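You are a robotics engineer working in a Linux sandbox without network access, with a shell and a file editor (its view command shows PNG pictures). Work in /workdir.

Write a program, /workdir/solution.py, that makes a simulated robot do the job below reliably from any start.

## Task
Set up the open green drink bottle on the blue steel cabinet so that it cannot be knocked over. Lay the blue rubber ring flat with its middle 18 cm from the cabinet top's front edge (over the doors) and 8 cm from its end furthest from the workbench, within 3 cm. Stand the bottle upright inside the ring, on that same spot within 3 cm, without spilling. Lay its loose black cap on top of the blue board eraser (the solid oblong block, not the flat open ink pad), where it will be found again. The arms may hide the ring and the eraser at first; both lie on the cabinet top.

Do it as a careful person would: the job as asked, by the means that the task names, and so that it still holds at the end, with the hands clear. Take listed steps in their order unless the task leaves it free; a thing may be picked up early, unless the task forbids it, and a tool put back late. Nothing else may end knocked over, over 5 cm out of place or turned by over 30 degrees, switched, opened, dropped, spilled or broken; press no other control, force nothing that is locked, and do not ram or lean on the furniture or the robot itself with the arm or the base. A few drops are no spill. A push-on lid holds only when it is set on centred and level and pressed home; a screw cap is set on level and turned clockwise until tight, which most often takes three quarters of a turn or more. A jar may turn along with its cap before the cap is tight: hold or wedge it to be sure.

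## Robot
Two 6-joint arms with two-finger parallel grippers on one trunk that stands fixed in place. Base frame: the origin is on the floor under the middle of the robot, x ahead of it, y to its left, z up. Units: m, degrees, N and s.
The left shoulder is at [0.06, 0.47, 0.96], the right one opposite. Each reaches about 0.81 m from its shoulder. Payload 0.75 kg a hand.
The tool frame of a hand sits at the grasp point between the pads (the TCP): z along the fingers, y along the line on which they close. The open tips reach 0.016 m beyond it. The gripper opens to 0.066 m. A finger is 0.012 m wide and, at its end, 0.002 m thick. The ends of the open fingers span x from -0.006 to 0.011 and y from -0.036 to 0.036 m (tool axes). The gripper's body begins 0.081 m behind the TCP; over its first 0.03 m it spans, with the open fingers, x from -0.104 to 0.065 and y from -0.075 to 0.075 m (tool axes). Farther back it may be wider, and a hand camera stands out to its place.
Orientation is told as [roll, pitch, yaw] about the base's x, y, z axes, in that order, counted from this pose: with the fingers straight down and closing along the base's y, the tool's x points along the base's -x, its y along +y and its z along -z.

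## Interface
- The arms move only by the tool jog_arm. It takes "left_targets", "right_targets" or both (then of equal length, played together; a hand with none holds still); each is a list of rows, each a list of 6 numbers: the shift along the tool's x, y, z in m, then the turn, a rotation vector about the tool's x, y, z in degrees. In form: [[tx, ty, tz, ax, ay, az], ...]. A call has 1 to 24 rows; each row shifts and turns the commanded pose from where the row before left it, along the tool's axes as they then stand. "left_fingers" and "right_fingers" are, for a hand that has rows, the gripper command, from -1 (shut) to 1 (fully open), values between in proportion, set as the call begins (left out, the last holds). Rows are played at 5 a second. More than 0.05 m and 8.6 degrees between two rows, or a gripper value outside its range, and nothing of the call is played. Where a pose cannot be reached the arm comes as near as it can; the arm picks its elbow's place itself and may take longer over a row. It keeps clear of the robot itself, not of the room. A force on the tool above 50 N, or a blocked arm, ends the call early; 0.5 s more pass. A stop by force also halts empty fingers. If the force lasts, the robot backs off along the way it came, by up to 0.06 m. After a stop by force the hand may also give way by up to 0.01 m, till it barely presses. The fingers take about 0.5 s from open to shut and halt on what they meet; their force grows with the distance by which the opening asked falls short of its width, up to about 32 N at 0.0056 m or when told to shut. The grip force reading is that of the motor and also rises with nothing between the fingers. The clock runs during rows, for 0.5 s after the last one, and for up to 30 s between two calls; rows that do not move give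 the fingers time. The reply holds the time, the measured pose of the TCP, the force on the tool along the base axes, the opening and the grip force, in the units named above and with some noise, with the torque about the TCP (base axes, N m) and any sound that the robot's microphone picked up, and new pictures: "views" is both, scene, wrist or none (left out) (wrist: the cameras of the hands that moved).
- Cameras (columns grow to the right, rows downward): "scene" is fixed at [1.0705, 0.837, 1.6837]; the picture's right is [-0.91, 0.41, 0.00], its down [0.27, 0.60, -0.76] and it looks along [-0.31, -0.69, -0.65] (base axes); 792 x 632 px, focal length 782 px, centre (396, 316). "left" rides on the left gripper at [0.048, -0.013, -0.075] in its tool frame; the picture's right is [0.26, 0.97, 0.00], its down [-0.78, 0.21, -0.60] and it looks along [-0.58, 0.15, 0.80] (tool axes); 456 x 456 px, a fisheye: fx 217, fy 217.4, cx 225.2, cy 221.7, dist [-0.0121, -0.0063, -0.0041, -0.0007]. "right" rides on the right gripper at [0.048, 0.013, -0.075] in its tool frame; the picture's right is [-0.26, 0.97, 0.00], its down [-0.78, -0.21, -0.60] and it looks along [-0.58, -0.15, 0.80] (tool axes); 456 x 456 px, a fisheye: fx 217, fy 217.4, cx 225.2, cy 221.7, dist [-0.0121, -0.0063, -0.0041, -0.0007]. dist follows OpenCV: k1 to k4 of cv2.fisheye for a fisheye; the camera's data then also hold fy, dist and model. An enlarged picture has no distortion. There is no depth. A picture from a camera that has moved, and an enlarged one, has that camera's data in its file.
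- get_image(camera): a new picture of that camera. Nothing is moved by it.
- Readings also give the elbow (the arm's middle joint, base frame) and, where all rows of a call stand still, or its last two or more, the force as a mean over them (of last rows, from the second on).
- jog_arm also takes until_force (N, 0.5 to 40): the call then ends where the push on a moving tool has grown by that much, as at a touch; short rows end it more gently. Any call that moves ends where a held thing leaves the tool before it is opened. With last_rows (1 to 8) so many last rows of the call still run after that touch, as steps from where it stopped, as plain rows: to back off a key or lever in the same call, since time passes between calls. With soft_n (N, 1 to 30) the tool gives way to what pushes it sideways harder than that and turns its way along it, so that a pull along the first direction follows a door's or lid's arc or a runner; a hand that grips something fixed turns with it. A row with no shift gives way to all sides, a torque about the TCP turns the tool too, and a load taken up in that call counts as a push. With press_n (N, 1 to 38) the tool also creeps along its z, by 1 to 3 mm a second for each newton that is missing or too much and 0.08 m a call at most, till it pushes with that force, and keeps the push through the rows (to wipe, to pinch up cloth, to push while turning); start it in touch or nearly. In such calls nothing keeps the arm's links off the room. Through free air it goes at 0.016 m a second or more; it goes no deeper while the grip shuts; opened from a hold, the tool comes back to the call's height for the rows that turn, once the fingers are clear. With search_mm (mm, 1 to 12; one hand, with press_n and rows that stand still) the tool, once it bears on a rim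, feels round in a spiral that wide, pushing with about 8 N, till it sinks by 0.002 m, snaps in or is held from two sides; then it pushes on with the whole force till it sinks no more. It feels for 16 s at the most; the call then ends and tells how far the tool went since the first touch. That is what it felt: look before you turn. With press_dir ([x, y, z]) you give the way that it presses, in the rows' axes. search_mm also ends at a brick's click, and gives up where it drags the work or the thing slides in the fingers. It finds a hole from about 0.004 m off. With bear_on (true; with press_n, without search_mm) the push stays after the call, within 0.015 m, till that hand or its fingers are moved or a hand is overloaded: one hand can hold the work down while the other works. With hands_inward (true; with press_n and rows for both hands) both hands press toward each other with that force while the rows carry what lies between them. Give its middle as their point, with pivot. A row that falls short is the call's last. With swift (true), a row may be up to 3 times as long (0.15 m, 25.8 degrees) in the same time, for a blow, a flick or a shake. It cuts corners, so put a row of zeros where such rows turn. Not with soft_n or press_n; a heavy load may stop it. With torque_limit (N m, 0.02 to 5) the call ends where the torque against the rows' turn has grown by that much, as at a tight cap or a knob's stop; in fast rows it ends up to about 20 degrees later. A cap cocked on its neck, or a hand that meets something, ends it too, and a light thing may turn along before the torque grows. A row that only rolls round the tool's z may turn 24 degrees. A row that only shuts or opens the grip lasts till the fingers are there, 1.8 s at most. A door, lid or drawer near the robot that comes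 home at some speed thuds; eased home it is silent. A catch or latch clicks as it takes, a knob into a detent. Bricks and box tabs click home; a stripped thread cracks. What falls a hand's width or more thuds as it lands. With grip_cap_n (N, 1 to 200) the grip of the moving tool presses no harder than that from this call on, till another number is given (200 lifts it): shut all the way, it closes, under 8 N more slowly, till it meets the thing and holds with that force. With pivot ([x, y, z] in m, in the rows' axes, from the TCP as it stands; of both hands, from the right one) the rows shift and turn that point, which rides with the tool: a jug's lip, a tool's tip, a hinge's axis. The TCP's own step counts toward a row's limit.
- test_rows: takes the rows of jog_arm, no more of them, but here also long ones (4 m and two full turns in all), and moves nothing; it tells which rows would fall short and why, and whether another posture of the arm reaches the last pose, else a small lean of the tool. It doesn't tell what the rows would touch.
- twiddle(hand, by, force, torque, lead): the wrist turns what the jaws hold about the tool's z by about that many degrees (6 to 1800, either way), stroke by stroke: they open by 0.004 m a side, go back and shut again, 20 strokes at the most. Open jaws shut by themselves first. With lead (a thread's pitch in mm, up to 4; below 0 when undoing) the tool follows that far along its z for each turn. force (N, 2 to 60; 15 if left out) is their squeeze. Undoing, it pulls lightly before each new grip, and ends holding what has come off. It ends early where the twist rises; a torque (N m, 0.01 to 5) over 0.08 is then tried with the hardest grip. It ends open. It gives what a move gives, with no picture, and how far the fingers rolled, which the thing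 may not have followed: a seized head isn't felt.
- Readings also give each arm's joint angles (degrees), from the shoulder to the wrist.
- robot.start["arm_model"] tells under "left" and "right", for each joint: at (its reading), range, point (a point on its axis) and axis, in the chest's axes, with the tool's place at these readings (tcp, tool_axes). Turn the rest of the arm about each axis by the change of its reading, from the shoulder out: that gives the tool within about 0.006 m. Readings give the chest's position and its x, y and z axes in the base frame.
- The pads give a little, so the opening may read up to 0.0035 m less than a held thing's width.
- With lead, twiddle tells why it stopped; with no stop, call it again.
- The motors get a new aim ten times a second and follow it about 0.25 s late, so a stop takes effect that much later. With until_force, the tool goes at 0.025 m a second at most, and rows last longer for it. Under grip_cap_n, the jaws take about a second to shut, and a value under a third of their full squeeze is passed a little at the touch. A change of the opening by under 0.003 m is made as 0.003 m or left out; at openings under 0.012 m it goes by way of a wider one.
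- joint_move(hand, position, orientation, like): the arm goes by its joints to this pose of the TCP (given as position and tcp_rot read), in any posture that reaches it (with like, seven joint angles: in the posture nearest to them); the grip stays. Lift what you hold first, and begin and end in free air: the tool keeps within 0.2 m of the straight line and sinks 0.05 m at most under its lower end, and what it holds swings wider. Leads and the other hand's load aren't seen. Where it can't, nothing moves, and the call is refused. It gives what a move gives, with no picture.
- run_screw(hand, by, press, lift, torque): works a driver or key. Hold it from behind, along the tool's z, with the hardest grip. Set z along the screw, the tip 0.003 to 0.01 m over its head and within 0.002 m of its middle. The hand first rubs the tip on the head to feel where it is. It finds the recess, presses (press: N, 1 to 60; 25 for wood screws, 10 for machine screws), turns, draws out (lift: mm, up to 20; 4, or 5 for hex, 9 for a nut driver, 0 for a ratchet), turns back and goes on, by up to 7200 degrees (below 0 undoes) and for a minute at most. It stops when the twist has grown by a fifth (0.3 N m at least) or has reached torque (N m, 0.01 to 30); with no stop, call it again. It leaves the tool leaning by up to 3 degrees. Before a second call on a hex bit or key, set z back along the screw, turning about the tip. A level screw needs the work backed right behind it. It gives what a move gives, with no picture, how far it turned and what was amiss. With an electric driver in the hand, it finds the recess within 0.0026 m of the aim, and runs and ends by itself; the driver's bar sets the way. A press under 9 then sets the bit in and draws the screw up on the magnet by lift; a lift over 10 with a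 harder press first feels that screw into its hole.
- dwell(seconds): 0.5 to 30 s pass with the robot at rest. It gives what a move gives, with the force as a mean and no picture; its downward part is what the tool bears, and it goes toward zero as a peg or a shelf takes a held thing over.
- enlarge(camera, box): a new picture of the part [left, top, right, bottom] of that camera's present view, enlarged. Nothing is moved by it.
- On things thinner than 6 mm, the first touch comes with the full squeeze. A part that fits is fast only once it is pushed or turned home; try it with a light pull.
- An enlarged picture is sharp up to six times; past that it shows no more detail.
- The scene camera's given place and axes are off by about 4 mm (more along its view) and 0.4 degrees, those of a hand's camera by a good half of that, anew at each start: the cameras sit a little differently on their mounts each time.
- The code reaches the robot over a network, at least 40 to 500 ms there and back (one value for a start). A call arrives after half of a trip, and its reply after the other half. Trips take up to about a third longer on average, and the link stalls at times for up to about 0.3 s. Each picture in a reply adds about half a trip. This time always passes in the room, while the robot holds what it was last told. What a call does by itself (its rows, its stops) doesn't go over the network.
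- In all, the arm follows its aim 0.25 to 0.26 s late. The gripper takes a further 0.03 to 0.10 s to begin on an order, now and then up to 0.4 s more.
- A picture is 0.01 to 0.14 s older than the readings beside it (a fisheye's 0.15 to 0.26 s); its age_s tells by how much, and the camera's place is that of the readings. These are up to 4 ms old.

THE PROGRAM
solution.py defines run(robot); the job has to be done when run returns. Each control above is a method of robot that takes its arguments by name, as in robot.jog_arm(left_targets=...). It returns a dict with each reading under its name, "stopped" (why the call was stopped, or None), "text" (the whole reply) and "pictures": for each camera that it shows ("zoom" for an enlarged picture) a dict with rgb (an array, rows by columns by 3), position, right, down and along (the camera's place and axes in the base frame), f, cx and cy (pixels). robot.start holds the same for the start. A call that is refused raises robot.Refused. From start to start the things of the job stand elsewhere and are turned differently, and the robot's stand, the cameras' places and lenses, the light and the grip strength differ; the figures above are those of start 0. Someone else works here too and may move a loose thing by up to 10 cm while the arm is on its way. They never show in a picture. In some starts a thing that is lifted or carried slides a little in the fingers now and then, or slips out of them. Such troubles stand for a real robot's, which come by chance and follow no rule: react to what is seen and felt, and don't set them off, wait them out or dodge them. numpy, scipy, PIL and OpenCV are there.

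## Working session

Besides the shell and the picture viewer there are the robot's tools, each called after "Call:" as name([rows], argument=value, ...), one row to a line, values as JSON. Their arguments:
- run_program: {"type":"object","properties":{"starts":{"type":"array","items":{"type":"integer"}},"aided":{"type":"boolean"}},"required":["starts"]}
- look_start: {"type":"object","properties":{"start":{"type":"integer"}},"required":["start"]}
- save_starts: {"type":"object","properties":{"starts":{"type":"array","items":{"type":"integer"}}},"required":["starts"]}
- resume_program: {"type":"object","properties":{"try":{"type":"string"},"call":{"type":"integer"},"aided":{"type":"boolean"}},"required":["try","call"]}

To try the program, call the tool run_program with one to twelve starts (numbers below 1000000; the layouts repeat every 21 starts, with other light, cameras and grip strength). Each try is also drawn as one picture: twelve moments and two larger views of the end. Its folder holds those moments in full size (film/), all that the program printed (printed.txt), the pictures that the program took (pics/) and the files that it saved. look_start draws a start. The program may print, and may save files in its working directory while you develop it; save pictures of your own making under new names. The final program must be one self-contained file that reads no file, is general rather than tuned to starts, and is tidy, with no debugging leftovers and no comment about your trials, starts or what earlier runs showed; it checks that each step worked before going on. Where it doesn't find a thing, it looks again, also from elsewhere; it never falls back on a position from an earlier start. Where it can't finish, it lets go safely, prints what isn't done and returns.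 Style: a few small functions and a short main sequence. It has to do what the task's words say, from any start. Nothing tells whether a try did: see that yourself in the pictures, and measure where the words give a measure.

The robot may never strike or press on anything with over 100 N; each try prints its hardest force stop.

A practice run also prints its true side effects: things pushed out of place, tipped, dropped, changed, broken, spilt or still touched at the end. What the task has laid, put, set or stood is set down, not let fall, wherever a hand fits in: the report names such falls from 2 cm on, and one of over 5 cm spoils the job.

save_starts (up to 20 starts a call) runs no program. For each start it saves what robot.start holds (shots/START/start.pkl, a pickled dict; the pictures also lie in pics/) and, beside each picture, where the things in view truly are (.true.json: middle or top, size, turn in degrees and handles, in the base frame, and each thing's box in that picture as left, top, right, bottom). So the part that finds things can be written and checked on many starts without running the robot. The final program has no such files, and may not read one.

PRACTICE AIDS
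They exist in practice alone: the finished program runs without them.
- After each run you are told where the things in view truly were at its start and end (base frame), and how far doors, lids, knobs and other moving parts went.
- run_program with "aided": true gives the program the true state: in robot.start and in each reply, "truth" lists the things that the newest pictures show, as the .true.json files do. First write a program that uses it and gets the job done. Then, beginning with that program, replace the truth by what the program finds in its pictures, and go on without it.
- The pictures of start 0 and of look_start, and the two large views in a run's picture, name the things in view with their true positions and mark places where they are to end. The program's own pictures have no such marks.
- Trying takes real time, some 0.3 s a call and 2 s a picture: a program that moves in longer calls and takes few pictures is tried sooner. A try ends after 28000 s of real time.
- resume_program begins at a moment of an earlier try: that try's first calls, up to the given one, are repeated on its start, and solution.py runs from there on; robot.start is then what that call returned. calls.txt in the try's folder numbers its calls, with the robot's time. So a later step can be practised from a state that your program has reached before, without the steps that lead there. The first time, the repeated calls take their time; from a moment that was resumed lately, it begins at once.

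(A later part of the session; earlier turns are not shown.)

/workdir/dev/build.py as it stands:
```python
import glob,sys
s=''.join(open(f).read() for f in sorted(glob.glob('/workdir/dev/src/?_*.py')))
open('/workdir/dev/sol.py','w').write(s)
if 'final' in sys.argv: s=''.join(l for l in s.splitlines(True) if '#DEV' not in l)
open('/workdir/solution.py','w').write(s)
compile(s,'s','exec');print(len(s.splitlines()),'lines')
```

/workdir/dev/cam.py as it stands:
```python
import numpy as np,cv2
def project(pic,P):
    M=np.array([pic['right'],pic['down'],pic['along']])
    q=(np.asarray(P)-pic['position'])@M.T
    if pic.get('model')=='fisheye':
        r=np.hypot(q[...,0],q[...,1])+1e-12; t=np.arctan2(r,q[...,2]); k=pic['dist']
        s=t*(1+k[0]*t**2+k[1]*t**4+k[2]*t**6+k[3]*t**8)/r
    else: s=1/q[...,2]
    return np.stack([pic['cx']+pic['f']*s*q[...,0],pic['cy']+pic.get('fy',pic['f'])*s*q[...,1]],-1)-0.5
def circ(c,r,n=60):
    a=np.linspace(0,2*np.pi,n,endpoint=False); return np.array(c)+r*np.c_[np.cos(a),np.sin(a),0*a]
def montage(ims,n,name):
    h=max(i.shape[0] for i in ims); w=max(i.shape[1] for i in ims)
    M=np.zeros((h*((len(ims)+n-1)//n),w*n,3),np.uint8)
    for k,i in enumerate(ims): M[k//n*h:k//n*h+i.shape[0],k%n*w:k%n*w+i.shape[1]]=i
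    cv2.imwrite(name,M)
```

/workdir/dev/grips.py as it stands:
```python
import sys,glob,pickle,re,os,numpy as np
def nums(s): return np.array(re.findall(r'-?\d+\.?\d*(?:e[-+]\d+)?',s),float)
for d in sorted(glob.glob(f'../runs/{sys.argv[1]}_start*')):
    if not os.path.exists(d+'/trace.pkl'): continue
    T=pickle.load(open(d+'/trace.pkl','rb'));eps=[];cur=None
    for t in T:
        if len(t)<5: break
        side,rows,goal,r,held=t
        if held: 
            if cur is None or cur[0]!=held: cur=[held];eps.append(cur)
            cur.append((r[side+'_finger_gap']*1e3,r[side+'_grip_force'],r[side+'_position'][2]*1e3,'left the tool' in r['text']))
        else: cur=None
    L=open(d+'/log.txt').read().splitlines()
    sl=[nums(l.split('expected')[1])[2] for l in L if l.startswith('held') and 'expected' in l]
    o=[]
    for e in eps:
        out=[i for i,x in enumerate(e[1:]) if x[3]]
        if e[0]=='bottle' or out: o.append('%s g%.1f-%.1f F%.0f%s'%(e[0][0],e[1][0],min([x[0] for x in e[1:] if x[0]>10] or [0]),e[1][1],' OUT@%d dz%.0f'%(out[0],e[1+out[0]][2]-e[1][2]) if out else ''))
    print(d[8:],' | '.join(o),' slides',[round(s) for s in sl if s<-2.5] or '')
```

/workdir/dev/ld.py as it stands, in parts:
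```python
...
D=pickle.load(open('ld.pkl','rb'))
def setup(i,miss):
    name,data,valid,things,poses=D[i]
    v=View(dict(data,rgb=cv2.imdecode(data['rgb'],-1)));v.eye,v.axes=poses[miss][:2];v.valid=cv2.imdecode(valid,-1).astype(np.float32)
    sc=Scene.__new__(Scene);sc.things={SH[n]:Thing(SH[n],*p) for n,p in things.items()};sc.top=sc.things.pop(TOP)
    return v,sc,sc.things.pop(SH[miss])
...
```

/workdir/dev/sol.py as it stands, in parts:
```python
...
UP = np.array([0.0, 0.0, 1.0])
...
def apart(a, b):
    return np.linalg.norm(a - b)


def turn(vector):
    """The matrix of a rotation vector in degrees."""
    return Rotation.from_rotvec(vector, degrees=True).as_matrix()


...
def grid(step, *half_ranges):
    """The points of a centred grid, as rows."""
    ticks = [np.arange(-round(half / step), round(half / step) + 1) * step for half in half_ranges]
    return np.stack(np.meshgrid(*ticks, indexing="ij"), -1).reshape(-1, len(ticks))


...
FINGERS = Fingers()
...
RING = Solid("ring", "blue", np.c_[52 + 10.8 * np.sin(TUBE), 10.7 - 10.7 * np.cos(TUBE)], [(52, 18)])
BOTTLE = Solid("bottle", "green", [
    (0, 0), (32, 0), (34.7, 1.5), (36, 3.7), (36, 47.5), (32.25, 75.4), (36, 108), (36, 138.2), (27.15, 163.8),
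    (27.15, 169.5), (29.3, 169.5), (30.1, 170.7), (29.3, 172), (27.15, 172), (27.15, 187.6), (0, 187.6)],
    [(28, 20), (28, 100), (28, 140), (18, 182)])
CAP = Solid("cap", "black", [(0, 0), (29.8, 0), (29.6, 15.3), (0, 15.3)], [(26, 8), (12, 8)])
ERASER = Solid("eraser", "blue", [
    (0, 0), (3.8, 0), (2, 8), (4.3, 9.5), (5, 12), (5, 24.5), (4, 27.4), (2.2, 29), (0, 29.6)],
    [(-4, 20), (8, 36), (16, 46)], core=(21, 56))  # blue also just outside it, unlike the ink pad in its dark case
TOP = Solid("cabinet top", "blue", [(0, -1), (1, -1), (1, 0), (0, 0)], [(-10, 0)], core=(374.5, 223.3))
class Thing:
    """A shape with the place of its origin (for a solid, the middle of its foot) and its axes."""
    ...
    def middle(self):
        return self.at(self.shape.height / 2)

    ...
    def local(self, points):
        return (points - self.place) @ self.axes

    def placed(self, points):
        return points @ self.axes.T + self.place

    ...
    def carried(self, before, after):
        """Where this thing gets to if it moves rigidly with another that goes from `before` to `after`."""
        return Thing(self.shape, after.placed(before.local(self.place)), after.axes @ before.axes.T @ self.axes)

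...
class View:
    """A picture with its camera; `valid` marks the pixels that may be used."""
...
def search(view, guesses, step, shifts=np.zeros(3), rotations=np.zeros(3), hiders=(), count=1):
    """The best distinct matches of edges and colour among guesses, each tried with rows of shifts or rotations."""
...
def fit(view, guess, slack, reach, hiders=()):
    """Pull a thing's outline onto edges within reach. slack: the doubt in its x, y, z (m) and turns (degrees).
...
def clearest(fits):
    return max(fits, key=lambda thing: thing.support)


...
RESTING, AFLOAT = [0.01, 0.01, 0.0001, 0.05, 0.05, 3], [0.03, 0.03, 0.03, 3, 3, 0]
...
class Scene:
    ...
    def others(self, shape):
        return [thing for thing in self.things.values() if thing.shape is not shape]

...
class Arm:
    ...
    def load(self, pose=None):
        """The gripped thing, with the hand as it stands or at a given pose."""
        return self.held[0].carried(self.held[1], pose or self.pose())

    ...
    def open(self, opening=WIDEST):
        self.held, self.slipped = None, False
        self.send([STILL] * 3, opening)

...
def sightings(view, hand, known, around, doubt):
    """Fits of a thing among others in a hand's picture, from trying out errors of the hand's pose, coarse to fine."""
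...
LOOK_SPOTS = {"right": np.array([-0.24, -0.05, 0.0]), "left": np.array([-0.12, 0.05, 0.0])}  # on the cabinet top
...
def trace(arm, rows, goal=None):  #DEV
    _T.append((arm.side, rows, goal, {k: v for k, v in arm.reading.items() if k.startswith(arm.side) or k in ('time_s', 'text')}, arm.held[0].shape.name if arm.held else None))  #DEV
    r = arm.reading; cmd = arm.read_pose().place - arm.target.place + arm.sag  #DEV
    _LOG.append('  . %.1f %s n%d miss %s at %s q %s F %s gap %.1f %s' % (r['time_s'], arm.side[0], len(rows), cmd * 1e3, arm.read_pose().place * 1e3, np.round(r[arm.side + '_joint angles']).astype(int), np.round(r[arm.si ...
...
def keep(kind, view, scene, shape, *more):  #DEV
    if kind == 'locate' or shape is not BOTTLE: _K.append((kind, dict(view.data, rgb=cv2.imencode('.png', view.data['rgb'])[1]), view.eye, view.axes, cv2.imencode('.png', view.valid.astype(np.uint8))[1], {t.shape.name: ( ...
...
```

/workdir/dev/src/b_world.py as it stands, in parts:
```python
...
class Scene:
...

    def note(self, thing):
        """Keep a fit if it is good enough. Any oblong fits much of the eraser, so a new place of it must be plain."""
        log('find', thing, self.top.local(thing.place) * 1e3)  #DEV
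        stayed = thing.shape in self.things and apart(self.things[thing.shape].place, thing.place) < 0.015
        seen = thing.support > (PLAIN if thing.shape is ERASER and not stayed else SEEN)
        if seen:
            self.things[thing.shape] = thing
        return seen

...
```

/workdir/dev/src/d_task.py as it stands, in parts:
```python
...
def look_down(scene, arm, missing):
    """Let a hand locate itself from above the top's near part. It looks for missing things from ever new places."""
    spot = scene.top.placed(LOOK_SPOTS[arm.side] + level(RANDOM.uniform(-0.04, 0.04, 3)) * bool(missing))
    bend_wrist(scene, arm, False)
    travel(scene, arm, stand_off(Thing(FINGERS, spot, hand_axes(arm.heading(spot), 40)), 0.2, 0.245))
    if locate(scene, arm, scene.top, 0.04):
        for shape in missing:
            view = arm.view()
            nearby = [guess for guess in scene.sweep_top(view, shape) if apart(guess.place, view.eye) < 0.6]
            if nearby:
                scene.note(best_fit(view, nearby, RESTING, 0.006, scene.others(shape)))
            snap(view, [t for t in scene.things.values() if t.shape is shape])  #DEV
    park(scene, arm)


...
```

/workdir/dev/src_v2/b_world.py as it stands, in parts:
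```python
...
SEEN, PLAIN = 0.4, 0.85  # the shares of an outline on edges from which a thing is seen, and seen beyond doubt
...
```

```bash
cd /workdir/dev; python3 grips.py 038; python3 rep.py 038; python3 - <<'E'
import glob,pickle,numpy as np
for d in sorted(glob.glob('../runs/038_start*')):
    print([round(r[side+'_grip_force']) for side,rows,goal,r,held in pickle.load(open(d+'/trace.pkl','rb')) if held=='cap'][:2],end=' ')
E
```

```text
038_start12 b g51.9-51.5 F33  slides 
038_start13 b g52.5-52.5 F28  slides 
038_start14 b g52.0-52.0 F26  slides 
038_start16 b g51.5-51.4 F33  slides 
038_start34 b g52.4-52.4 F33  slides 
038_start37 b g52.3-52.3 F21  slides 
038_start38 b g52.4-52.0 F28  slides [-4]
038_start48 b g51.7-45.8 F32 OUT@3 dz26 | b g51.7-51.0 F32  slides 
038_start50 b g52.5-52.5 F21  slides 
038_start60 b g52.2-52.2 F33  slides 
038_start61 b g52.4-52.4 F33  slides 
038_start64 b g52.0-45.6 F23 OUT@3 dz49 | b g52.7-52.4 F23  slides 
12 | B87 C85 E86 G75 R93 T98 b92 c92 e98 h86 m93 r95 to97 | plan r0.34 l0.34 | worst 0.11 | sh 23 tw 7.1 | lean 1.0 | err r6 b5 c4 e1 | slid -0 | tr 0
13 | B87 C82 E98 G80 R85 T99 b92 c94 e93 h84 m96 r91 to97 | plan r0.04 r0.01 l0.42 | worst 0.23 | sh 34 tw 11.6 | lean 0.9 | err r3 b5 c1 e2 | slid -1 | tr 1
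14 | B84 C89 E97 G83 R88 T99 b95 c92 e95 h83 m98 r96 to96 | plan r0.01 l0.08 | worst 0.56 | sh 19 tw 3.0 | lean 0.7 | err r9 b8 c5 e0 | slid -0 | tr 0
16 | B85 C81 E92 G81 R86 T98 b93 c91 e94 h84 m97 r99 to97 | plan r0.00 l0.01 | worst 0.11 | sh 17 tw 3.1 | lean 0.5 | err r8 b9 c4 e1 | slid -1 | tr 0
34 | B82 C89 E96 G81 R89 T99 b96 c93 e98 h91 m95 r94 to90 | plan r0.03 l0.39 | worst 0.22 | sh 44 tw 11.4 | lean 1.0 | err r4 b4 c4 e2 | slid -0 | tr 0
37 | B87 C87 E91 G82 R92 T98 b94 c93 e99 h87 m98 r94 to96 | plan r0.00 r0.16 l0.01 | worst 0.14 | sh 21 tw 3.2 | lean 1.0 | err r11 b12 c1 e3 | slid -2 | tr 1
38 | B86 C85 E94 G86 R91 T97 b95 c92 e97 h88 m96 r89 to98 | plan r0.00 l0.00 | worst 0.02 | sh 20 tw 7.0 | lean 1.2 | err r9 b9 c2 e2 | slid -4 | tr 0
48 | B87 C88 E87 G73 R94 T99 b93 c94 e98 h87 m93 r96 to95 | plan r0.01 l0.23 | worst 0.16 | sh 39 tw 4.7 | lean 1.0 | err r9 b8 c2 e1 | slid -2 | tr 1
50 | B84 C89 E100 G76 R72 T99 b92 c94 e99 h85 m94 r93 to97 | plan r0.01 l0.74 | worst 0.53 | sh 25 tw 2.4 | lean 1.0 | err r10 b11 c7 e1 | slid -1 | tr 0
60 | B87 C89 E90 G81 R87 T99 b94 c91 e99 h86 m97 r99 to96 | plan r0.01 l0.00 | worst 0.19 | sh 14 tw 4.7 | lean 1.0 | err r14 b12 c2 e0 | slid -1 | tr 0
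61 | B85 C84 E90 G81 R89 T98 b87 c94 e98 h74 m96 r91 to96 | plan r0.03 r0.66 l0.22 | worst 0.61 | sh 21 tw 6.9 | lean 1.0 | err r10 b10 c1 e2 | slid -2 | tr 1
64 | B87 C90 E98 G81 R89 T99 b90 c94 e99 h89 m99 r95 to95 | plan r0.17 l0.01 | worst 0.19 | sh 14 tw 3.2 | lean 0.6 | err r7 b8 c3 e1 | slid -1 | tr 1
[12, 13] [13, 14] [15, 15] [13, 13] [12, 13] [14, 13] [14, 14] [16, 16] [13, 12] [13, 13] [16, 15] [13, 13] 
```

```bash
cd /workdir/dev; for s in 48 64; do echo == $s; grep -B13 -A1 TROUBLE ../runs/038_start$s/log.txt | grep -v snap | cut -c1-150; grep -A40 TROUBLE ../runs/038_start$s/log.txt | grep -m1 truth; done; grep "shift\|^locate" ../runs/038_start13/log.txt | cut -c1-120
```

```text
== 48
   shift [-25.2  18.4  -0.8] twist [ 1.3 -1.1 -3.2]
  . 147.0 r n3 miss [ 1.  -0.5 -1.1] at [ 468.8   47.9 1079.2] q [ 52  28   0  89   1 -32   2] F [ -9 -14   1] gap 66.0 
  . 148.4 r n3 miss [ 0.1 -0.8  0.3] at [ 472.6   58.1 1079.6] q [ 52  30   0  86   1 -30   2] F [-12 -14  -1] gap 66.0 
at grasp [-0.4 -0.4 -0.5]
   truth ring [-292.1   41.9   11. ] t0 ttle [-295.1  191.9   94. ] t0 lid [-209.7  181.2    8. ] t0 aser [-49.4  46.8  15. ] t0
  . 151.8 r n6 miss [-0.6  1.  -0.1] at [ 472.    59.4 1079.4] q [ 52  30   0  86   1 -30   2] F [ -9 -14   1] gap 51.7 
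gap 0.0517
  . 153.3 r n4 miss [  1.2   1.4 -12.3] at [ 473.2   60.8 1083.1] q [ 52  29   0  84   1 -27   2] F [  1  -1 -15] gap 51.7 
  . 154.5 r n2 miss [ 1.2  1.1 -6.5] at [ 473.2   60.5 1088.9] q [ 52  29   0  84   1 -27   1] F [  2   0 -12] gap 51.6 
  . 155.7 r n2 miss [-0.7 -1.3  8.8] at [ 471.3   58.1 1104.2] q [ 52  28   0  84   2 -27   1] F [ 2  0 -6] gap 52.6 
  . 157.1 r n3 miss [-2.1 -1.  13.5] at [ 469.9   58.4 1108.9] q [ 52  28   0  84   1 -28   1] F [ 0  2 -1] gap 45.8 stopped in row 1 (right hand): th
TROUBLE the right arm was stopped: stopped in row 1 (right hand): the held thing left the tool; the commanded pose is now the measured one
  . 158.7 r n3 miss [0. 0. 0.] at [ 469.9   58.4 1108.9] q [ 52  28   0  84   1 -28   1] F [ 1  1 -1] gap 65.8 
   truth ring [-292.1   41.9   11. ] t0 ttle [-294.4  189.7   94. ] t0 lid [-209.7  181.2    8. ] t0 aser [-49.4  46.8  15. ] t0
== 64
   truth ring [-293.7   44.6   11. ] t0 ttle [-329.1  174.3   94. ] t0 lid [-209.8  182.5    8. ] t0 aser [-116.8    6.5   15. ] t0
  . 134.9 r n6 miss [0.  0.7 0.3] at [ 423.5  117.6 1068.8] q [ 58  35   0  80   0 -31   3] F [ -9 -16   3] gap 52.0 
gap 0.052
  . 136.5 r n5 miss [  0.9   1.6 -14.1] at [ 424.4  119.2 1070.7] q [ 58  34   0  79   0 -29   3] F [  1   1 -14] gap 52.0 
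  . 137.7 r n3 miss [-0.   0.8 -4.2] at [ 423.5  118.4 1080.6] q [ 58  34   0  79   0 -28   2] F [  2   3 -12] gap 52.0 
held bottle [425.2 109.4 902.6] lean 0.4 sup 0.91 sc 0.00 vs expected [0.9 0.9 0.3] top [-331.9  172.7   12.1]
   truth ring [-293.7   44.6   11. ] t0 ttle [-329.1  174.3  106. ] t0 lid [-209.8  182.5    8. ] t0 aser [-116.8    6.5   15. ] t0
held bottle [425.1 109.5 902.5] lean 0.4 sup 0.91 sc 0.00 vs expected [-0.1  0.1 -0.1] top [-331.9  172.8   12. ]
   truth ring [-293.7   44.6   11. ] t0 ttle [-329.1  174.3  106. ] t0 lid [-209.8  182.5    8. ] t0 aser [-116.8    6.5   15. ] t0
  . 140.0 r n3 miss [-0.2  0.1 -2.1] at [ 423.   118.2 1091.5] q [ 58  33   0  78   1 -27   2] F [  1   2 -14] gap 52.0 
  . 142.0 r n3 miss [-0.9 -1.2 13.3] at [ 421.9  116.7 1119.9] q [ 58  31   0  77   1 -25   2] F [-2 -4 -2] gap 45.6 stopped in row 3 (right hand): th
TROUBLE the right arm was stopped: stopped in row 3 (right hand): the held thing left the tool; the commanded pose is now the measured one
  . 143.2 r n3 miss [0. 0. 0.] at [ 421.9  116.7 1119.9] q [ 58  31   0  77   1 -25   2] F [-2 -2  0] gap 66.0 
   truth ring [-293.7   44.6   11. ] t0 ttle [-332.5  175.5   94. ] t0 lid [-209.8  182.5    8. ] t0 aser [-116.8    6.5   15. ] t0
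locate right cabine moved [  7.3 -11.2   8.6] [ 7.3  5.  -6.3] sup 0.91 0.99
   shift [ 2.4  4.3 -2.6] twist [  2.9  -0.9 -10.4]
locate left cabine moved [-1.7 -6.3 11.6] [-4.8  0.6  2.7] sup 0.89 0.99
   shift [ 3.1  0.3 -7.8] twist [-1.6  2.3  4.8]
locate right ring moved [ 2.  -6.  -2.3] [-0.5  0.5 -1.6] sup 0.89 0.85
   shift [ 1.3  8.6 -1.2] twist [  1.5  -1.4 -11.4]
locate right ring moved [-0.6 -0.9  0. ] [ 0.  -0.   0.2] sup 0.92 0.90
   shift [ 1.7  9.5 -1.3] twist [  1.6  -1.5 -11.3]
locate right bottle moved [ 31.7 -12.1   5.1] [ 0.7 -2.8  2. ] sup 0.97 0.97
   shift [-25.3  22.7  -0.3] twist [ 2.   0.9 -9.6]
locate right bottle moved [-5.1  3.1  2.4] [-1.   1.9 -0.4] sup 0.93 0.93
   shift [-23.   18.3  -4.7] twist [  1.7  -1.1 -10.3]
locate right bottle moved [-3.3  2.5 -0.6] [ 0.4 -0.2  1.2] sup 0.86 0.87
   shift [-19.5  16.3  -3.9] twist [  1.8  -0.8 -10.5]
locate left cap moved [ 6.6 13.8  0.3] [ 1.3 -0.7  3.4] sup 0.94 0.93
   shift [-0.8 -9.7 -8.4] twist [1.9 1.8 5.6]
locate left cap moved [ 2.6 -0.8 -2.4] [ 0.4  0.1 -0.1] sup 0.80 0.82
   shift [-3.5 -8.7 -6.4] twist [2.  1.4 5.4]
locate left eraser moved [-7.5 -8.5  3.3] [-2.   0.2 -2.5] sup 0.98 0.98
   shift [ 3.3 -2.7 -9.3] twist [-1.2  2.1  5.4]
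```

```bash
cd /workdir/dev; cat > ldv.py <<'E'
from ld import *
from cam import montage
ims=[]
for i in (9,15,17,29,33,41):
    v,sc,true=setup(i,'eraser');f=fit(v,true,RESTING,.004,sc.others(ERASER));g=fit(v,true,[.01,.01,.01,1,1,3],.004,sc.others(ERASER))
    print(D[i][0],'%.2f %.2f'%(f.support,g.support),(g.place-true.place)*1e3)
    c=v.project(true.middle()).astype(int)-45;im=cv2.resize(v.data['rgb'][c[1]:c[1]+90,c[0]:c[0]+90,::-1],None,fx=5,fy=5,interpolation=cv2.INTER_CUBIC)
    P,r,k=f.dbg[:3]
    for u,rr,cc in zip(v.project(P),r,k): cv2.circle(im,tuple(np.round((u-c+.5)*5-.5).astype(int).tolist()),2,(0,255,255) if abs(rr)<.8 and cc>3 else (0,0,255) if cc>3 else (255,0,255),-1)
    ims.append(im)
montage(ims,3,'a.png')
E
python3 ldv.py
```

```text
021_start52 0.71 0.74 [ 0.8 -2.  -0.7]
021_start59 0.78 0.86 [ 2.5 -0.1 -1.7]
021_start60 0.83 0.88 [ 2.4 -0.7 -2. ]
023_start107 0.71 0.81 [ 6.  -3.3 -6.4]
023_start109 0.73 0.74 [ 3.2 -0.3 -2.6]
023_start113 0.84 0.91 [ 1.8 -2.5 -2.3]
```

View /workdir/dev/a.png

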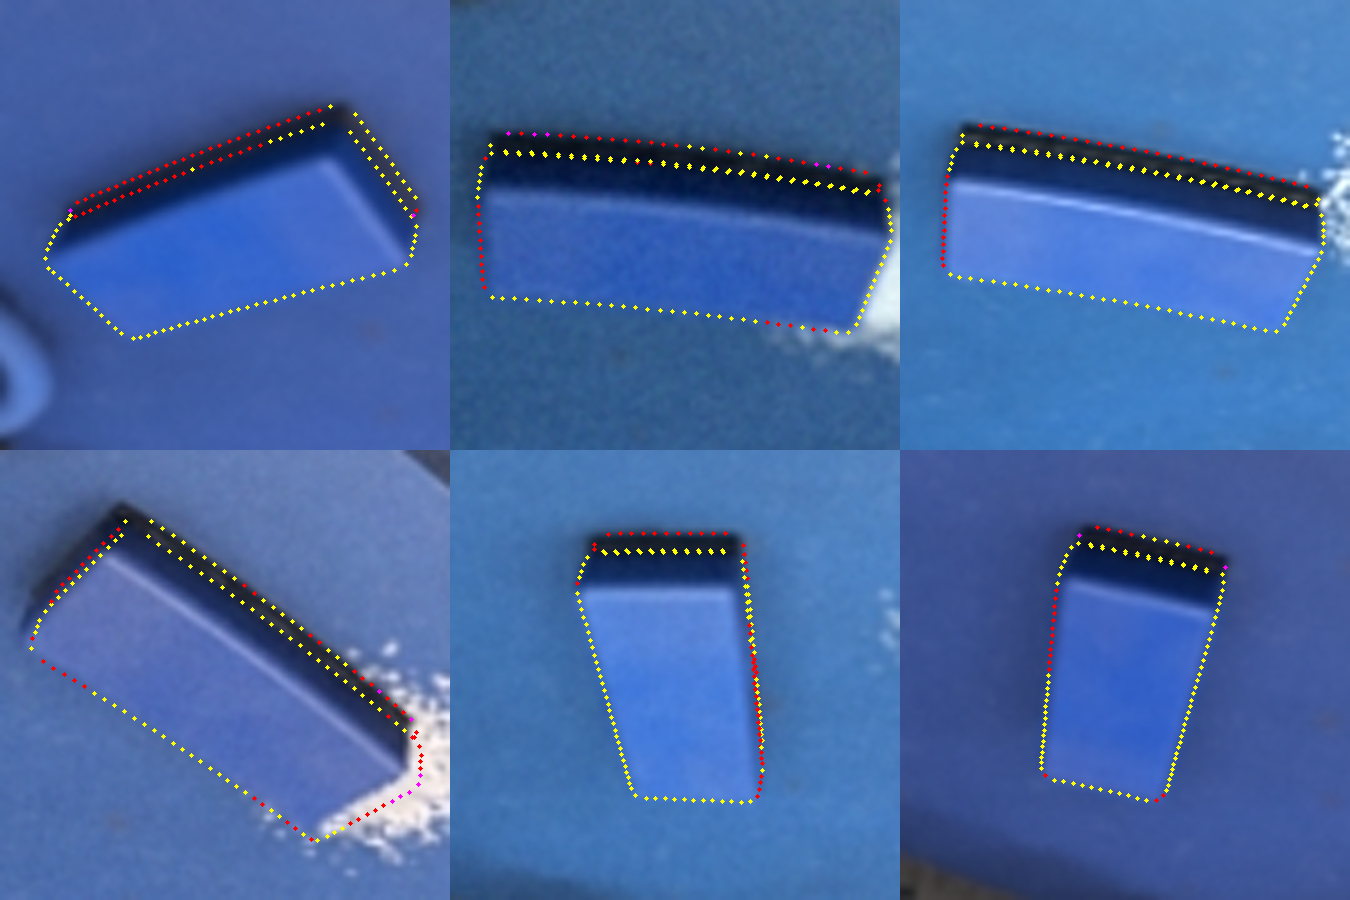

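```bash
cd /workdir/dev; python3 - <<'E'
p='src/b_world.py';s=open(p).read()
s=s.replace("def note(self, thing):","def note(self, thing, plain=PLAIN):").replace("(PLAIN if thing.shape is ERASER and not stayed else SEEN)","(plain if thing.shape is ERASER and not stayed else SEEN)")
open(p,'w').write(s)
p='src/d_task.py';s=open(p).read()
s=s.replace("RESTING, 0.006, scene.others(shape)))","RESTING, 0.006, scene.others(shape)), plain=0.72)")
open(p,'w').write(s)
E
python3 build.py; cat test_hide.txt >> ../solution.py
```

```text
1138 lines
```

Call:
run_program(starts=[13,14,17,4], aided=true)

```text
start 13: the program ran to its end; ended at 809 s after 467 calls; force stops 0; side effects: none; picture: runs/039_start13/film.png
truly, at the start (base frame, m): ball ring middle [0.708, -0.141, 0.911], turned 33.0 degrees; steel cabinet top top [0.831, 0.048, 0.9], turned -141.0 degrees; drink bottle middle [0.451, -0.012, 0.994], turned -52.0 degrees; lid middle [0.553, 0.058, 0.908], turned 129.0 degrees; board eraser middle [0.714, 0.098, 0.915], turned 53.0 degrees
truly, at the end (base frame, m): ball ring middle [0.572, -0.101, 0.911], turned 48.0 degrees; steel cabinet top top [0.831, 0.048, 0.9], turned -141.0 degrees; drink bottle middle [0.571, -0.101, 0.994], turned -66.0 degrees; lid middle [0.553, 0.058, 0.908], turned 129.0 degrees; board eraser middle [0.714, 0.098, 0.915], turned 53.0 degrees
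Trouble: the ring is no longer where it was
Trouble: the eraser is not to be seen
Trouble: the eraser is not to be seen
Trouble: the eraser is not to be seen
Trouble: the eraser is not to be seen
Trouble: the eraser is not to be seen
Trouble: the eraser is not to be seen
Trouble: the eraser is not to be seen
Trouble: the eraser is not to be seen
Trouble: the eraser is not to be seen
Not done: laying the cap on the eraser

start 14: the program ran to its end; ended at 847 s after 450 calls; force stops 0; side effects: none; picture: runs/039_start14/film.png
truly, at the start (base frame, m): ball ring middle [0.66, -0.113, 0.918], turned 137.0 degrees; steel cabinet top top [0.801, 0.166, 0.908], turned -133.0 degrees; drink bottle middle [0.48, 0.056, 1.002], turned 138.0 degrees; lid middle [0.524, 0.137, 0.916], turned 137.0 degrees; board eraser middle [0.697, 0.136, 0.923], turned -101.0 degrees
truly, at the end (base frame, m): ball ring middle [0.568, -0.017, 0.918], turned 158.0 degrees; steel cabinet top top [0.801, 0.166, 0.908], turned -133.0 degrees; drink bottle middle [0.568, -0.018, 1.002], turned 128.0 degrees; lid middle [0.7, 0.132, 0.946], turned 161.0 degrees; board eraser middle [0.697, 0.135, 0.923], turned -101.0 degrees
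Trouble: the eraser is not to be seen
Trouble: the eraser is not to be seen
Trouble: the eraser is not to be seen
Trouble: the eraser is not to be seen
Trouble: the eraser is not to be seen
Trouble: the eraser is not to be seen
Trouble: the eraser is not to be seen
Trouble: the eraser is not to be seen
Trouble: the eraser is not to be seen
Not done: laying the cap on the eraser

start 17: the program ran to its end; ended at 542 s after 283 calls; force stops 0; side effects: none; picture: runs/039_start17/film.png
truly, at the start (base frame, m): ball ring middle [0.628, -0.063, 0.914], turned 134.0 degrees; steel cabinet top top [0.792, 0.189, 0.903], turned -136.0 degrees; drink bottle middle [0.425, 0.088, 0.997], turned -45.0 degrees; lid middle [0.514, 0.176, 0.911], turned 134.0 degrees; board eraser middle [0.646, 0.202, 0.918], turned 160.0 degrees
truly, at the end (base frame, m): ball ring middle [0.55, 0.019, 0.914], turned 144.0 degrees; steel cabinet top top [0.792, 0.189, 0.903], turned -136.0 degrees; drink bottle middle [0.55, 0.019, 0.997], turned -58.0 degrees; lid middle [0.65, 0.199, 0.941], turned 142.0 degrees; board eraser middle [0.648, 0.201, 0.918], turned 160.0 degrees
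Trouble: the eraser is not to be seen
Trouble: the eraser is not to be seen
Done.

start 4: the program ran to its end; ended at 690 s after 379 calls; force stops 0; side effects: none; picture: runs/039_start4/film.png
truly, at the start (base frame, m): ball ring middle [0.645, -0.146, 0.907], turned 136.0 degrees; steel cabinet top top [0.796, 0.093, 0.896], turned -139.0 degrees; drink bottle middle [0.429, 0.012, 0.99], turned -167.0 degrees; lid middle [0.518, 0.092, 0.904], turned 131.0 degrees; board eraser middle [0.691, 0.047, 0.911], turned 72.0 degrees
truly, at the end (base frame, m): ball ring middle [0.545, -0.066, 0.907], turned 141.0 degrees; steel cabinet top top [0.796, 0.093, 0.896], turned -139.0 degrees; drink bottle middle [0.544, -0.062, 0.99], turned 55.0 degrees; lid middle [0.695, 0.04, 0.934], turned 114.0 degrees; board eraser middle [0.691, 0.047, 0.911], turned 72.0 degrees
Trouble: the ring is no longer where it was
Trouble: the eraser is not to be seen
Trouble: the eraser is not to be seen
Trouble: the eraser is not to be seen
Trouble: the eraser is not to be seen
Trouble: the eraser is not to be seen
Trouble: the eraser is not to be seen
Done.
```

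```bash
cd /workdir/dev; python3 build.py; for s in 13 14 4; do echo == $s; grep "^find eraser\|^locate.*cabine" ../runs/039_start$s/log.txt | grep -v "sup 0.10" | sed 's/locate \(.\).*sup/\1/; s/find.*sup/   /' | paste -sd' ' | sed 's/ r /\nr /g' | cut -c1-150 | tail -8; done
```

```text
1138 lines
== 13
r 0.82 0.90     0.50 sc 0.45 [-354.2  -75.7   -0. ] l 0.95 1.00     0.48 sc 0.34 [-114.1  204.2   -0. ]
r 0.89 1.00     0.44 sc 0.39 [-356.3  -46.2    0. ] l 0.89 0.99     0.49 sc 0.41 [-82.1 203.5  -0. ]
r 0.83 0.91     0.59 sc 0.34 [-354.4   -0.5   -0. ] l 0.94 0.99     0.49 sc 0.40 [-105.7  201.9    0. ]
r 0.85 0.94     0.65 sc 0.36 [-355.    50.3    0. ] l 0.88 0.98     0.51 sc 0.38 [-115.9  202.3   -0. ]
r 0.85 0.99     0.59 sc 0.34 [-355.    51.2    0. ] l 0.92 0.99     0.50 sc 0.41 [-112.9  201.7   -0. ]
r 0.84 0.91     0.52 sc 0.39 [-355.9  -43.7    0. ] l 0.89 0.99     0.54 sc 0.37 [-72.1 203.4   0. ]
r 0.87 1.00     0.51 sc 0.36 [-356.1 -139.9   -0. ] l 0.86 0.96     0.50 sc 0.42 [-111.2  201.8    0. ]
r 0.85 0.91     0.51 sc 0.46 [-355.8  -74.2    0. ] l 0.94 0.99     0.52 sc 0.38 [-86.3 202.6  -0. ]
== 14
r 0.82 0.94     0.55 sc 0.46 [-355.6  -77.3    0. ] l 0.94 1.00     0.62 sc 0.55 [-97.5  52.6   0. ]
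r 0.84 1.00     0.54 sc 0.39 [-356.   145.2   -0. ] l 0.89 0.99     0.70 sc 0.57 [-96.3  53.3  -0. ]
r 0.83 0.99     0.52 sc 0.39 [-357.5  -44.6   -0. ] l 0.92 0.99     0.64 sc 0.56 [-94.7  52.9  -0. ]
r 0.82 0.98     0.58 sc 0.36 [-356.    50.8   -0. ] l 0.93 0.99     0.73 sc 0.55 [-94.8  53.1  -0. ]
r 0.84 0.99     0.51 sc 0.39 [-356.2  145.3   -0. ] l 0.94 0.99     0.47 sc 0.39 [-131.6  203.6    0. ]
r 0.84 0.92     0.59 sc 0.37 [-355.5   48.7    0. ] l 0.92 0.96     0.70 sc 0.38 [-94.8  54.1   0. ]
r 0.82 0.98     0.63 sc 0.38 [-355.6   49.8    0. ] l 0.94 0.99     0.45 sc 0.42 [-171.1  203.8    0. ]
r 0.82 0.97     0.62 sc 0.36 [-354.6   50.2   -0. ] l 0.95 1.00     0.46 sc 0.40 [-202.4  204.     0. ]
== 4
r 0.90 1.00     0.47 sc 0.35 [-356.8  143.1   -0. ] l 0.85 0.96     0.80 sc 0.63 [-110.2   33.9   -0. ]
r 0.85 1.00     0.49 sc 0.41 [-356.2  -72.4   -0. ] l 0.96 0.99     0.39 sc 0.39 [-172.9  203.7    0. ]
r 0.81 1.00     0.55 sc 0.35 [-355.    54.1   -0. ] l 0.96 0.98     0.51 sc 0.38 [-114.8   31.     0. ]
r 0.89 1.00     0.47 sc 0.43 [-356.7  -69.    -0. ] l 0.92 0.97     0.51 sc 0.37 [-115.4   32.5    0. ]
r 0.82 0.98     0.62 sc 0.35 [-354.9   53.    -0. ] l 0.96 1.00     0.63 sc 0.41 [-115.    30.5    0. ]
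r 0.83 0.94     0.55 sc 0.33 [-354.7   -4.6    0. ] l 0.95 1.00     0.57 sc 0.38 [-114.8   31.     0. ]
r 0.80 0.88     0.61 sc 0.34 [-355.    51.1    0. ] l 0.90 0.97     0.70 sc 0.37 [-109.7   33.1    0. ]
r 0.85 0.99     0.52 sc 0.34 [-355.2   57.1    0. ] l 0.94 0.99     0.75 sc 0.36 [-109.8   33.6    0. ]
```

```bash
cd /workdir/dev; cat > ld13.py <<'E'
import sys,glob,pickle,cv2,numpy as np
from sol import *
SH={s.name:s for s in (RING,BOTTLE,CAP,ERASER,TOP)}
for d,true in (('039_start13',(-.0625,.111,0)),('039_start14',(-.095,.053,0))):
    n=0
    for kind,data,eye,axes,valid,things,name,more in pickle.load(open(f'../runs/{d}/keep.pkl','rb')):
        if kind!='locate' or name!='cabinet top' or eye[1]<0.03: continue
        n+=1
        if n not in (3,5,9,12): continue
        v=View(dict(data,rgb=cv2.imdecode(data['rgb'],-1)));v.eye,v.axes=eye,axes;v.valid=cv2.imdecode(valid,-1).astype(np.float32)
        T={k:Thing(SH[k],*p) for k,p in things.items()};top=T.pop('cabinet top');T.pop('eraser',0)
        seen=clearest(sightings(v,Thing(FINGERS,more[2],more[3]),top,list(T.values()),0.04))
        c=Thing(None,eye,axes).carried(seen,top);v.eye,v.axes=c.place,c.axes
        for middle in (np.array([-.18,0,0]),LOOK_SPOTS['left']):
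            G=[Thing(ERASER,top.placed(middle),top.axes@turn(UP*y)) for y in np.arange(0,180,7.5)]
            M=search(v,G,.005,(grid(.005,.36,.21,0)-middle)@top.axes.T,count=15)
            F=[fit(v,g,RESTING,.006,list(T.values())) for g in M]
            print(d,n,' '.join(('*' if apart(top.local(f.place),np.array(true))<.012 else '')+'%.0f'%(100*f.support) for f in F),flush=True)
E
timeout 550 python3 ld13.py
```

```text
039_start13 3 *19 49 49 29 38 47 33 19 48 17 42 46 28 41 12
039_start13 3 *43 48 48 29 53 19 41 19 22 45 44 24 14 45 10
039_start13 5 *25 50 47 28 51 37 47 44 54 46 50 29 40 13 10
039_start13 5 *45 47 30 49 49 47 37 52 44 43 40 26 24 8 48
039_start13 9 41 48 25 48 52 43 26 42 52 16 11 12 14 22 31
039_start13 9 *62 50 49 28 47 46 43 53 14 24 28 31 13 22 37
039_start13 12 46 53 48 28 47 43 41 54 12 38 31 13 17 13 20
039_start13 12 *62 53 48 29 45 45 41 17 18 54 13 11 21 27 28
039_start14 3 *63 43 33 49 49 52 24 49 15 20 20 10 46 22 48
039_start14 3 *63 40 33 52 49 46 49 15 26 19 44 31 46 21 14
039_start14 5 *65 41 27 51 48 49 48 49 44 48 26 34 50 25 33
039_start14 5 *59 41 27 51 49 48 48 48 47 40 14 52 20 34 29
039_start14 9 *72 33 38 50 51 43 45 50 44 30 51 23 48 18 53
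039_start14 9 *72 33 30 50 50 49 49 41 41 44 50 45 13 48 31
039_start14 12 36 44 43 46 34 44 *67 39 37 47 47 35 49 26 50
039_start14 12 *67 33 45 43 47 44 45 36 46 39 48 48 21 48 22
```

```bash
cd /workdir/dev; python3 - <<'E'
s=open('ld13.py').read()
s=s[:s.index("        for middle")].replace("(3,5,9,12)","(3,5,9)").replace("SH=","from cam import montage\nims=[]\nSH=")+'''        middle=LOOK_SPOTS['left'];G=[Thing(ERASER,top.placed(middle),top.axes@turn(UP*y)) for y in np.arange(0,180,7.5)]
        g=search(v,G,.005,(grid(.005,.36,.21,0)-middle)@top.axes.T)[0];f=fit(v,g,RESTING,.006);h=fit(v,g,[.015]*3+[2]*3,.006)
        print(d,n,'%.2f %.2f'%(f.support,h.support),top.local(f.place)*1e3,top.local(h.place)*1e3,top.local(v.eye)*1e3)
        c=v.project(g.middle()).astype(int)-55;im=cv2.resize(v.data['rgb'][c[1]:c[1]+110,c[0]:c[0]+110,::-1],None,fx=4,fy=4,interpolation=cv2.INTER_CUBIC)
        P,r,k=f.dbg[:3]
        for u,rr,cc in zip(v.project(P),r,k): cv2.circle(im,tuple(np.round((u-c+.5)*4-.5).astype(int).tolist()),2,(0,255,255) if abs(rr)<.8 and cc>3 else (0,0,255) if cc>3 else (255,0,255),-1)
        ims.append(im)
montage(ims,3,'a.png')
'''
open('ld13v.py','w').write(s)
E
python3 ld13v.py
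```

```text
039_start13 3 0.43 0.52 [-57.6 111.   -0. ] [-56.4 108.5  -3.6] [-185.7  289.9  265.8]
039_start13 5 0.45 0.51 [-56.6 110.5  -0. ] [-55.1 106.9  -4.2] [-208.1  329.   266.5]
039_start13 9 0.62 0.80 [-62.6 109.4   0. ] [-64.7 113.2   4.8] [-222.1  298.8  266.9]
039_start14 3 0.63 0.69 [-95.1  53.2  -0. ] [-94.1  50.3  -2.9] [-178.8  318.5  267.9]
039_start14 5 0.58 0.64 [-96.5  52.1  -0. ] [-94.3  51.1  -1.8] [-181.2  337.3  269.2]
039_start14 9 0.72 0.74 [-94.6  52.9  -0. ] [-93.   48.5  -4. ] [-219.6  338.9  267.6]
```

View /workdir/dev/a.png

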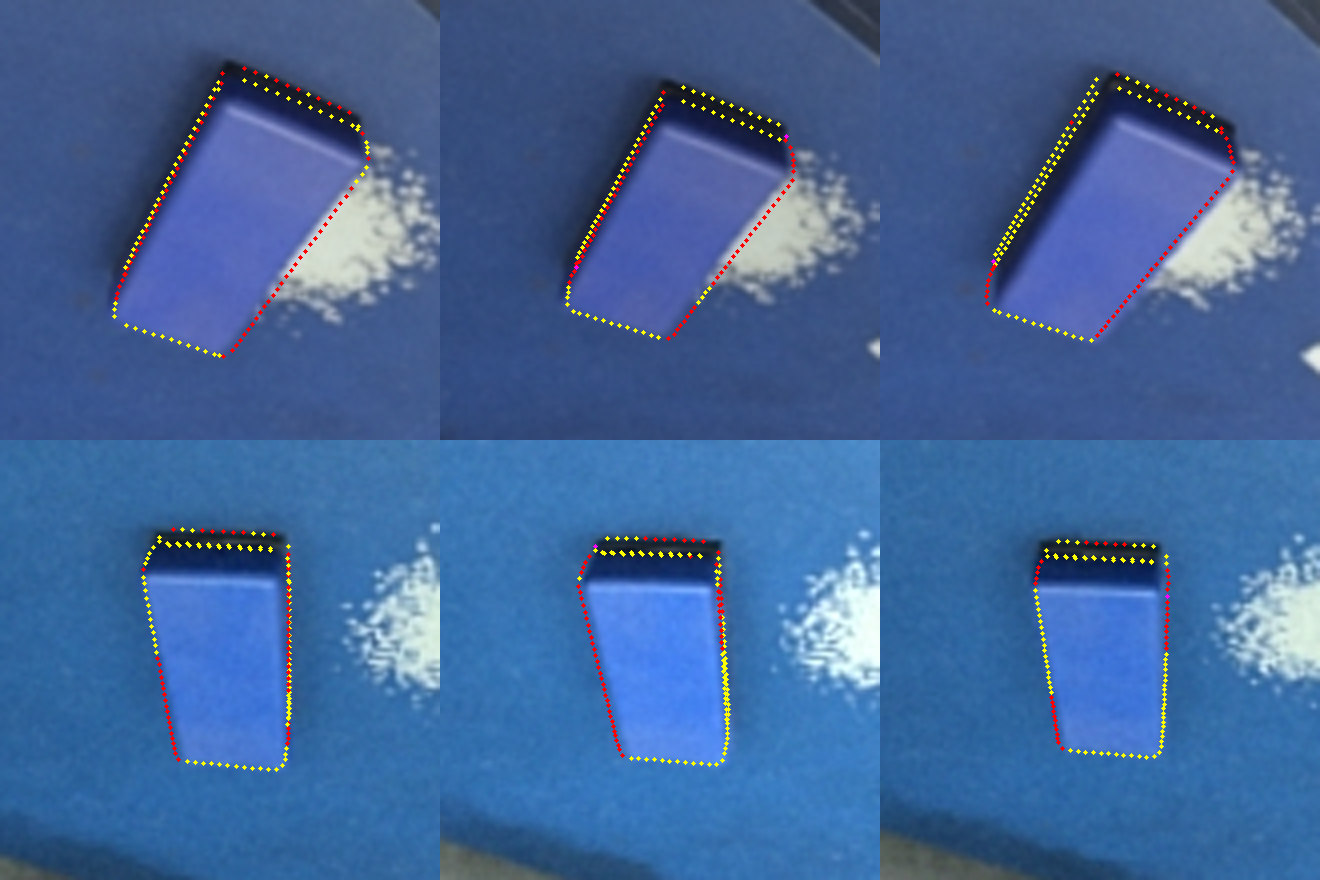

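```bash
cd /workdir/dev; python3 - <<'E'
import glob,json
S={}
for f in glob.glob('../shots/*/pics/*scene.true.json'):
    j=json.load(open(f));j=j if isinstance(j,list) else j.get('things',j)
    for t in j:
        if t['name']=='board eraser': S.setdefault(str(t['size']),[]).append(int(f.split('/')[2]))
print({k:sorted(v)[:25] for k,v in S.items()})
E
```

```text
{'[0.052, 0.122, 0.03]': [0, 1, 2, 3, 4, 5, 6, 7, 8, 9, 10, 11, 12, 13, 14, 15, 16, 17, 18, 19, 21, 22, 23, 24, 25]}
```

```bash
cd /workdir/dev; python3 build.py final; cd ..; awk 'length>120{print FILENAME": "FNR": "length}' solution.py; python3 -m pyflakes solution.py 2>&1 | head; python3 - <<'E'
import ast,re,collections
s=open('/workdir/solution.py').read();t=ast.parse(s)
names=collections.Counter(re.findall(r'[A-Za-z_]\w*',s))
for n in ast.walk(t):
    if isinstance(n,(ast.FunctionDef,ast.ClassDef)) and names[n.name]<2: print('unused def',n.name)
    if isinstance(n,ast.Name) and isinstance(n.ctx,ast.Store) and names[n.id]<2: print('unused',n.id)
    if isinstance(n,ast.FunctionDef):
        used={m.id for m in ast.walk(n) if isinstance(m,ast.Name) and isinstance(m.ctx,ast.Load)}
        for a in [a.arg for a in n.args.args]+[m.id for m in ast.walk(n) if isinstance(m,ast.Name) and isinstance(m.ctx,ast.Store)]:
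            if a not in used and a not in('self','_'): print('unused in',n.name,a)
        if n.end_lineno-n.lineno>24: print('long',n.name,n.end_lineno-n.lineno)
E
grep -n "log(\|snap(\|peek(\|truth\|keep(\|trace(\|open(" solution.py; sed -n '/the job$/,$p' solution.py
```

```text
1077 lines
python3.13: No module named pyflakes
unused in search score
unused in search centre
unused in search score
unused in search score
unused in search score
unused in search centre
long search 25
unused def run
unused in outline eye
unused def lean
258:        logs = np.log(self.rgb + 20)
666:    def open(self, opening=WIDEST):
896:    arm.open(0.04 if thing.shape is RING else WIDEST)
967:        arm.open()
# ---------------------------------------------------------------- the job

def look_down(scene, arm, missing):
    """Let a hand locate itself from above the top's near part. It looks for missing things from ever new places."""
    spot = scene.top.placed(LOOK_SPOTS[arm.side] + level(RANDOM.uniform(-0.04, 0.04, 3)) * bool(missing))
    bend_wrist(scene, arm, False)
    travel(scene, arm, stand_off(Thing(FINGERS, spot, hand_axes(arm.heading(spot), 40)), 0.2, 0.245))
    if locate(scene, arm, scene.top, 0.04):
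        for shape in missing:
            view = arm.view()
            nearby = [guess for guess in scene.sweep_top(view, shape) if apart(guess.place, view.eye) < 0.6]
            if nearby:
                scene.note(best_fit(view, nearby, RESTING, 0.006, scene.others(shape)), plain=0.72)
    park(scene, arm)


def survey(scene, arms):
    """Draw the hands back and find the things. The hands look too at first, and if the scene camera misses one."""
    for arm in arms:
        park(scene, arm)
    first = scene.top is None
    if first:
        scene.find_top()
        scene.range_top()
    missing = [shape for shape in (BOTTLE, ERASER, RING, CAP) if not scene.find(shape)]
    for arm in arms:
        missing = [shape for shape in missing if shape not in scene.things]
        if first or missing:
            look_down(scene, arm, missing)


def lay_ring(scene, arms):
    ring, goal = scene.need(RING), Thing(RING, scene.top.placed(RING_SPOT), scene.top.axes)
    if apart(scene.need(BOTTLE).place, ring.place) < RING.radius:
        raise Trouble("the ring cannot be moved with the bottle in it")
    if scene.clearance(goal.placed(RING.probes)[None], 0.008, (RING, TOP)).min() < 0:
        raise Trouble("the ring's spot is not free")
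    cost, arm, grasp, release = plan_low_move(scene, arms, ring, goal)
    pull_cost, *pull = plan_pull(scene, arms, ring, goal) if cost > 1 else [np.inf]
    if pull_cost < min(cost + 0.7, 15):
        pull_ring(scene, *pull)
    elif cost < COST_LIMIT:
        take(scene, arm, RING, grasp)
        put_low(scene, arm, goal, release)
    else:
        raise Trouble("the ring cannot be reached")


def stand_bottle(scene, arms):
    bottle, goal = scene.need(BOTTLE), Thing(BOTTLE, scene.need(RING).place)
    costs = [round(pose_cost(scene, arm, [neck_grasp(arm, end) for end in (bottle, goal)], [BOTTLE]).sum())
             for arm in arms]
    if min(costs) > COST_LIMIT:
        raise Trouble("the bottle cannot be brought to the ring")
    arm = arms[np.argmin(costs)]
    take(scene, arm, BOTTLE, neck_grasp(arm, bottle))
    gripped = arm.load()
    sight_bottle(scene, arm)
    if gripped.place[2] - arm.load().place[2] > 0.008:
        raise Trouble("the bottle has slid in the fingers")
    carry_bottle(scene, arm, goal.place)
    if scene.recheck(RING, [arm.load()]) != "there":
        raise Trouble("the ring is no longer where it was")
    put_bottle(scene, arm, goal.place)


def lay_cap(scene, arms):
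    goal = Thing(CAP, scene.need(ERASER).at(ERASER.height), scene.top.axes)
    cost, arm, grasp, release = plan_low_move(scene, arms, scene.need(CAP), goal)
    if cost > COST_LIMIT:
        raise Trouble("the cap cannot be brought to the eraser")
    take(scene, arm, CAP, grasp)
    travel(scene, arm, stand_off(release, 0.015, 0.035))
    state = scene.recheck(ERASER, [arm.load()])
    if state == "moved" or not (locate(scene, arm, scene.things[ERASER], 0.015) or state == "there"):
        raise Trouble("the eraser is no longer where it was")
    put_low(scene, arm, goal, release)


def unfinished(scene):
    """The steps that the last survey does not show as done, in their order."""
    def near(shape, place, tolerance):
        return shape in scene.things and apart(scene.things[shape].place, place) < tolerance

    things, spot = scene.things, scene.top.placed(RING_SPOT)
    inside = RING in things and near(BOTTLE, things[RING].place, 0.011)
    done = {lay_ring: near(RING, spot, 0.022 if inside else 0.013), stand_bottle: inside and near(BOTTLE, spot, 0.022),
            lay_cap: ERASER in things and near(CAP, things[ERASER].at(ERASER.height), 0.015)}
    return [step for step in STEPS if not done[step]]


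STEPS = {lay_ring: "laying the ring on its spot", stand_bottle: "standing the bottle in the ring",
         lay_cap: "laying the cap on the eraser"}


def run(robot):
    scene, arms = Scene(robot), [Arm(robot, "right"), Arm(robot, "left")]
    to_do = list(STEPS)
    for rounds_left in range(14, 0, -1):
        try:
            survey(scene, arms)
            to_do = unfinished(scene)
            if not to_do or rounds_left <= 2:
                break
            to_do[0](scene, arms)
        except (Trouble, robot.Refused) as trouble:
            print(f"Trouble: {trouble}")
    print("Not done: " + "; ".join(STEPS[step] for step in to_do) if to_do else "Done.")
```

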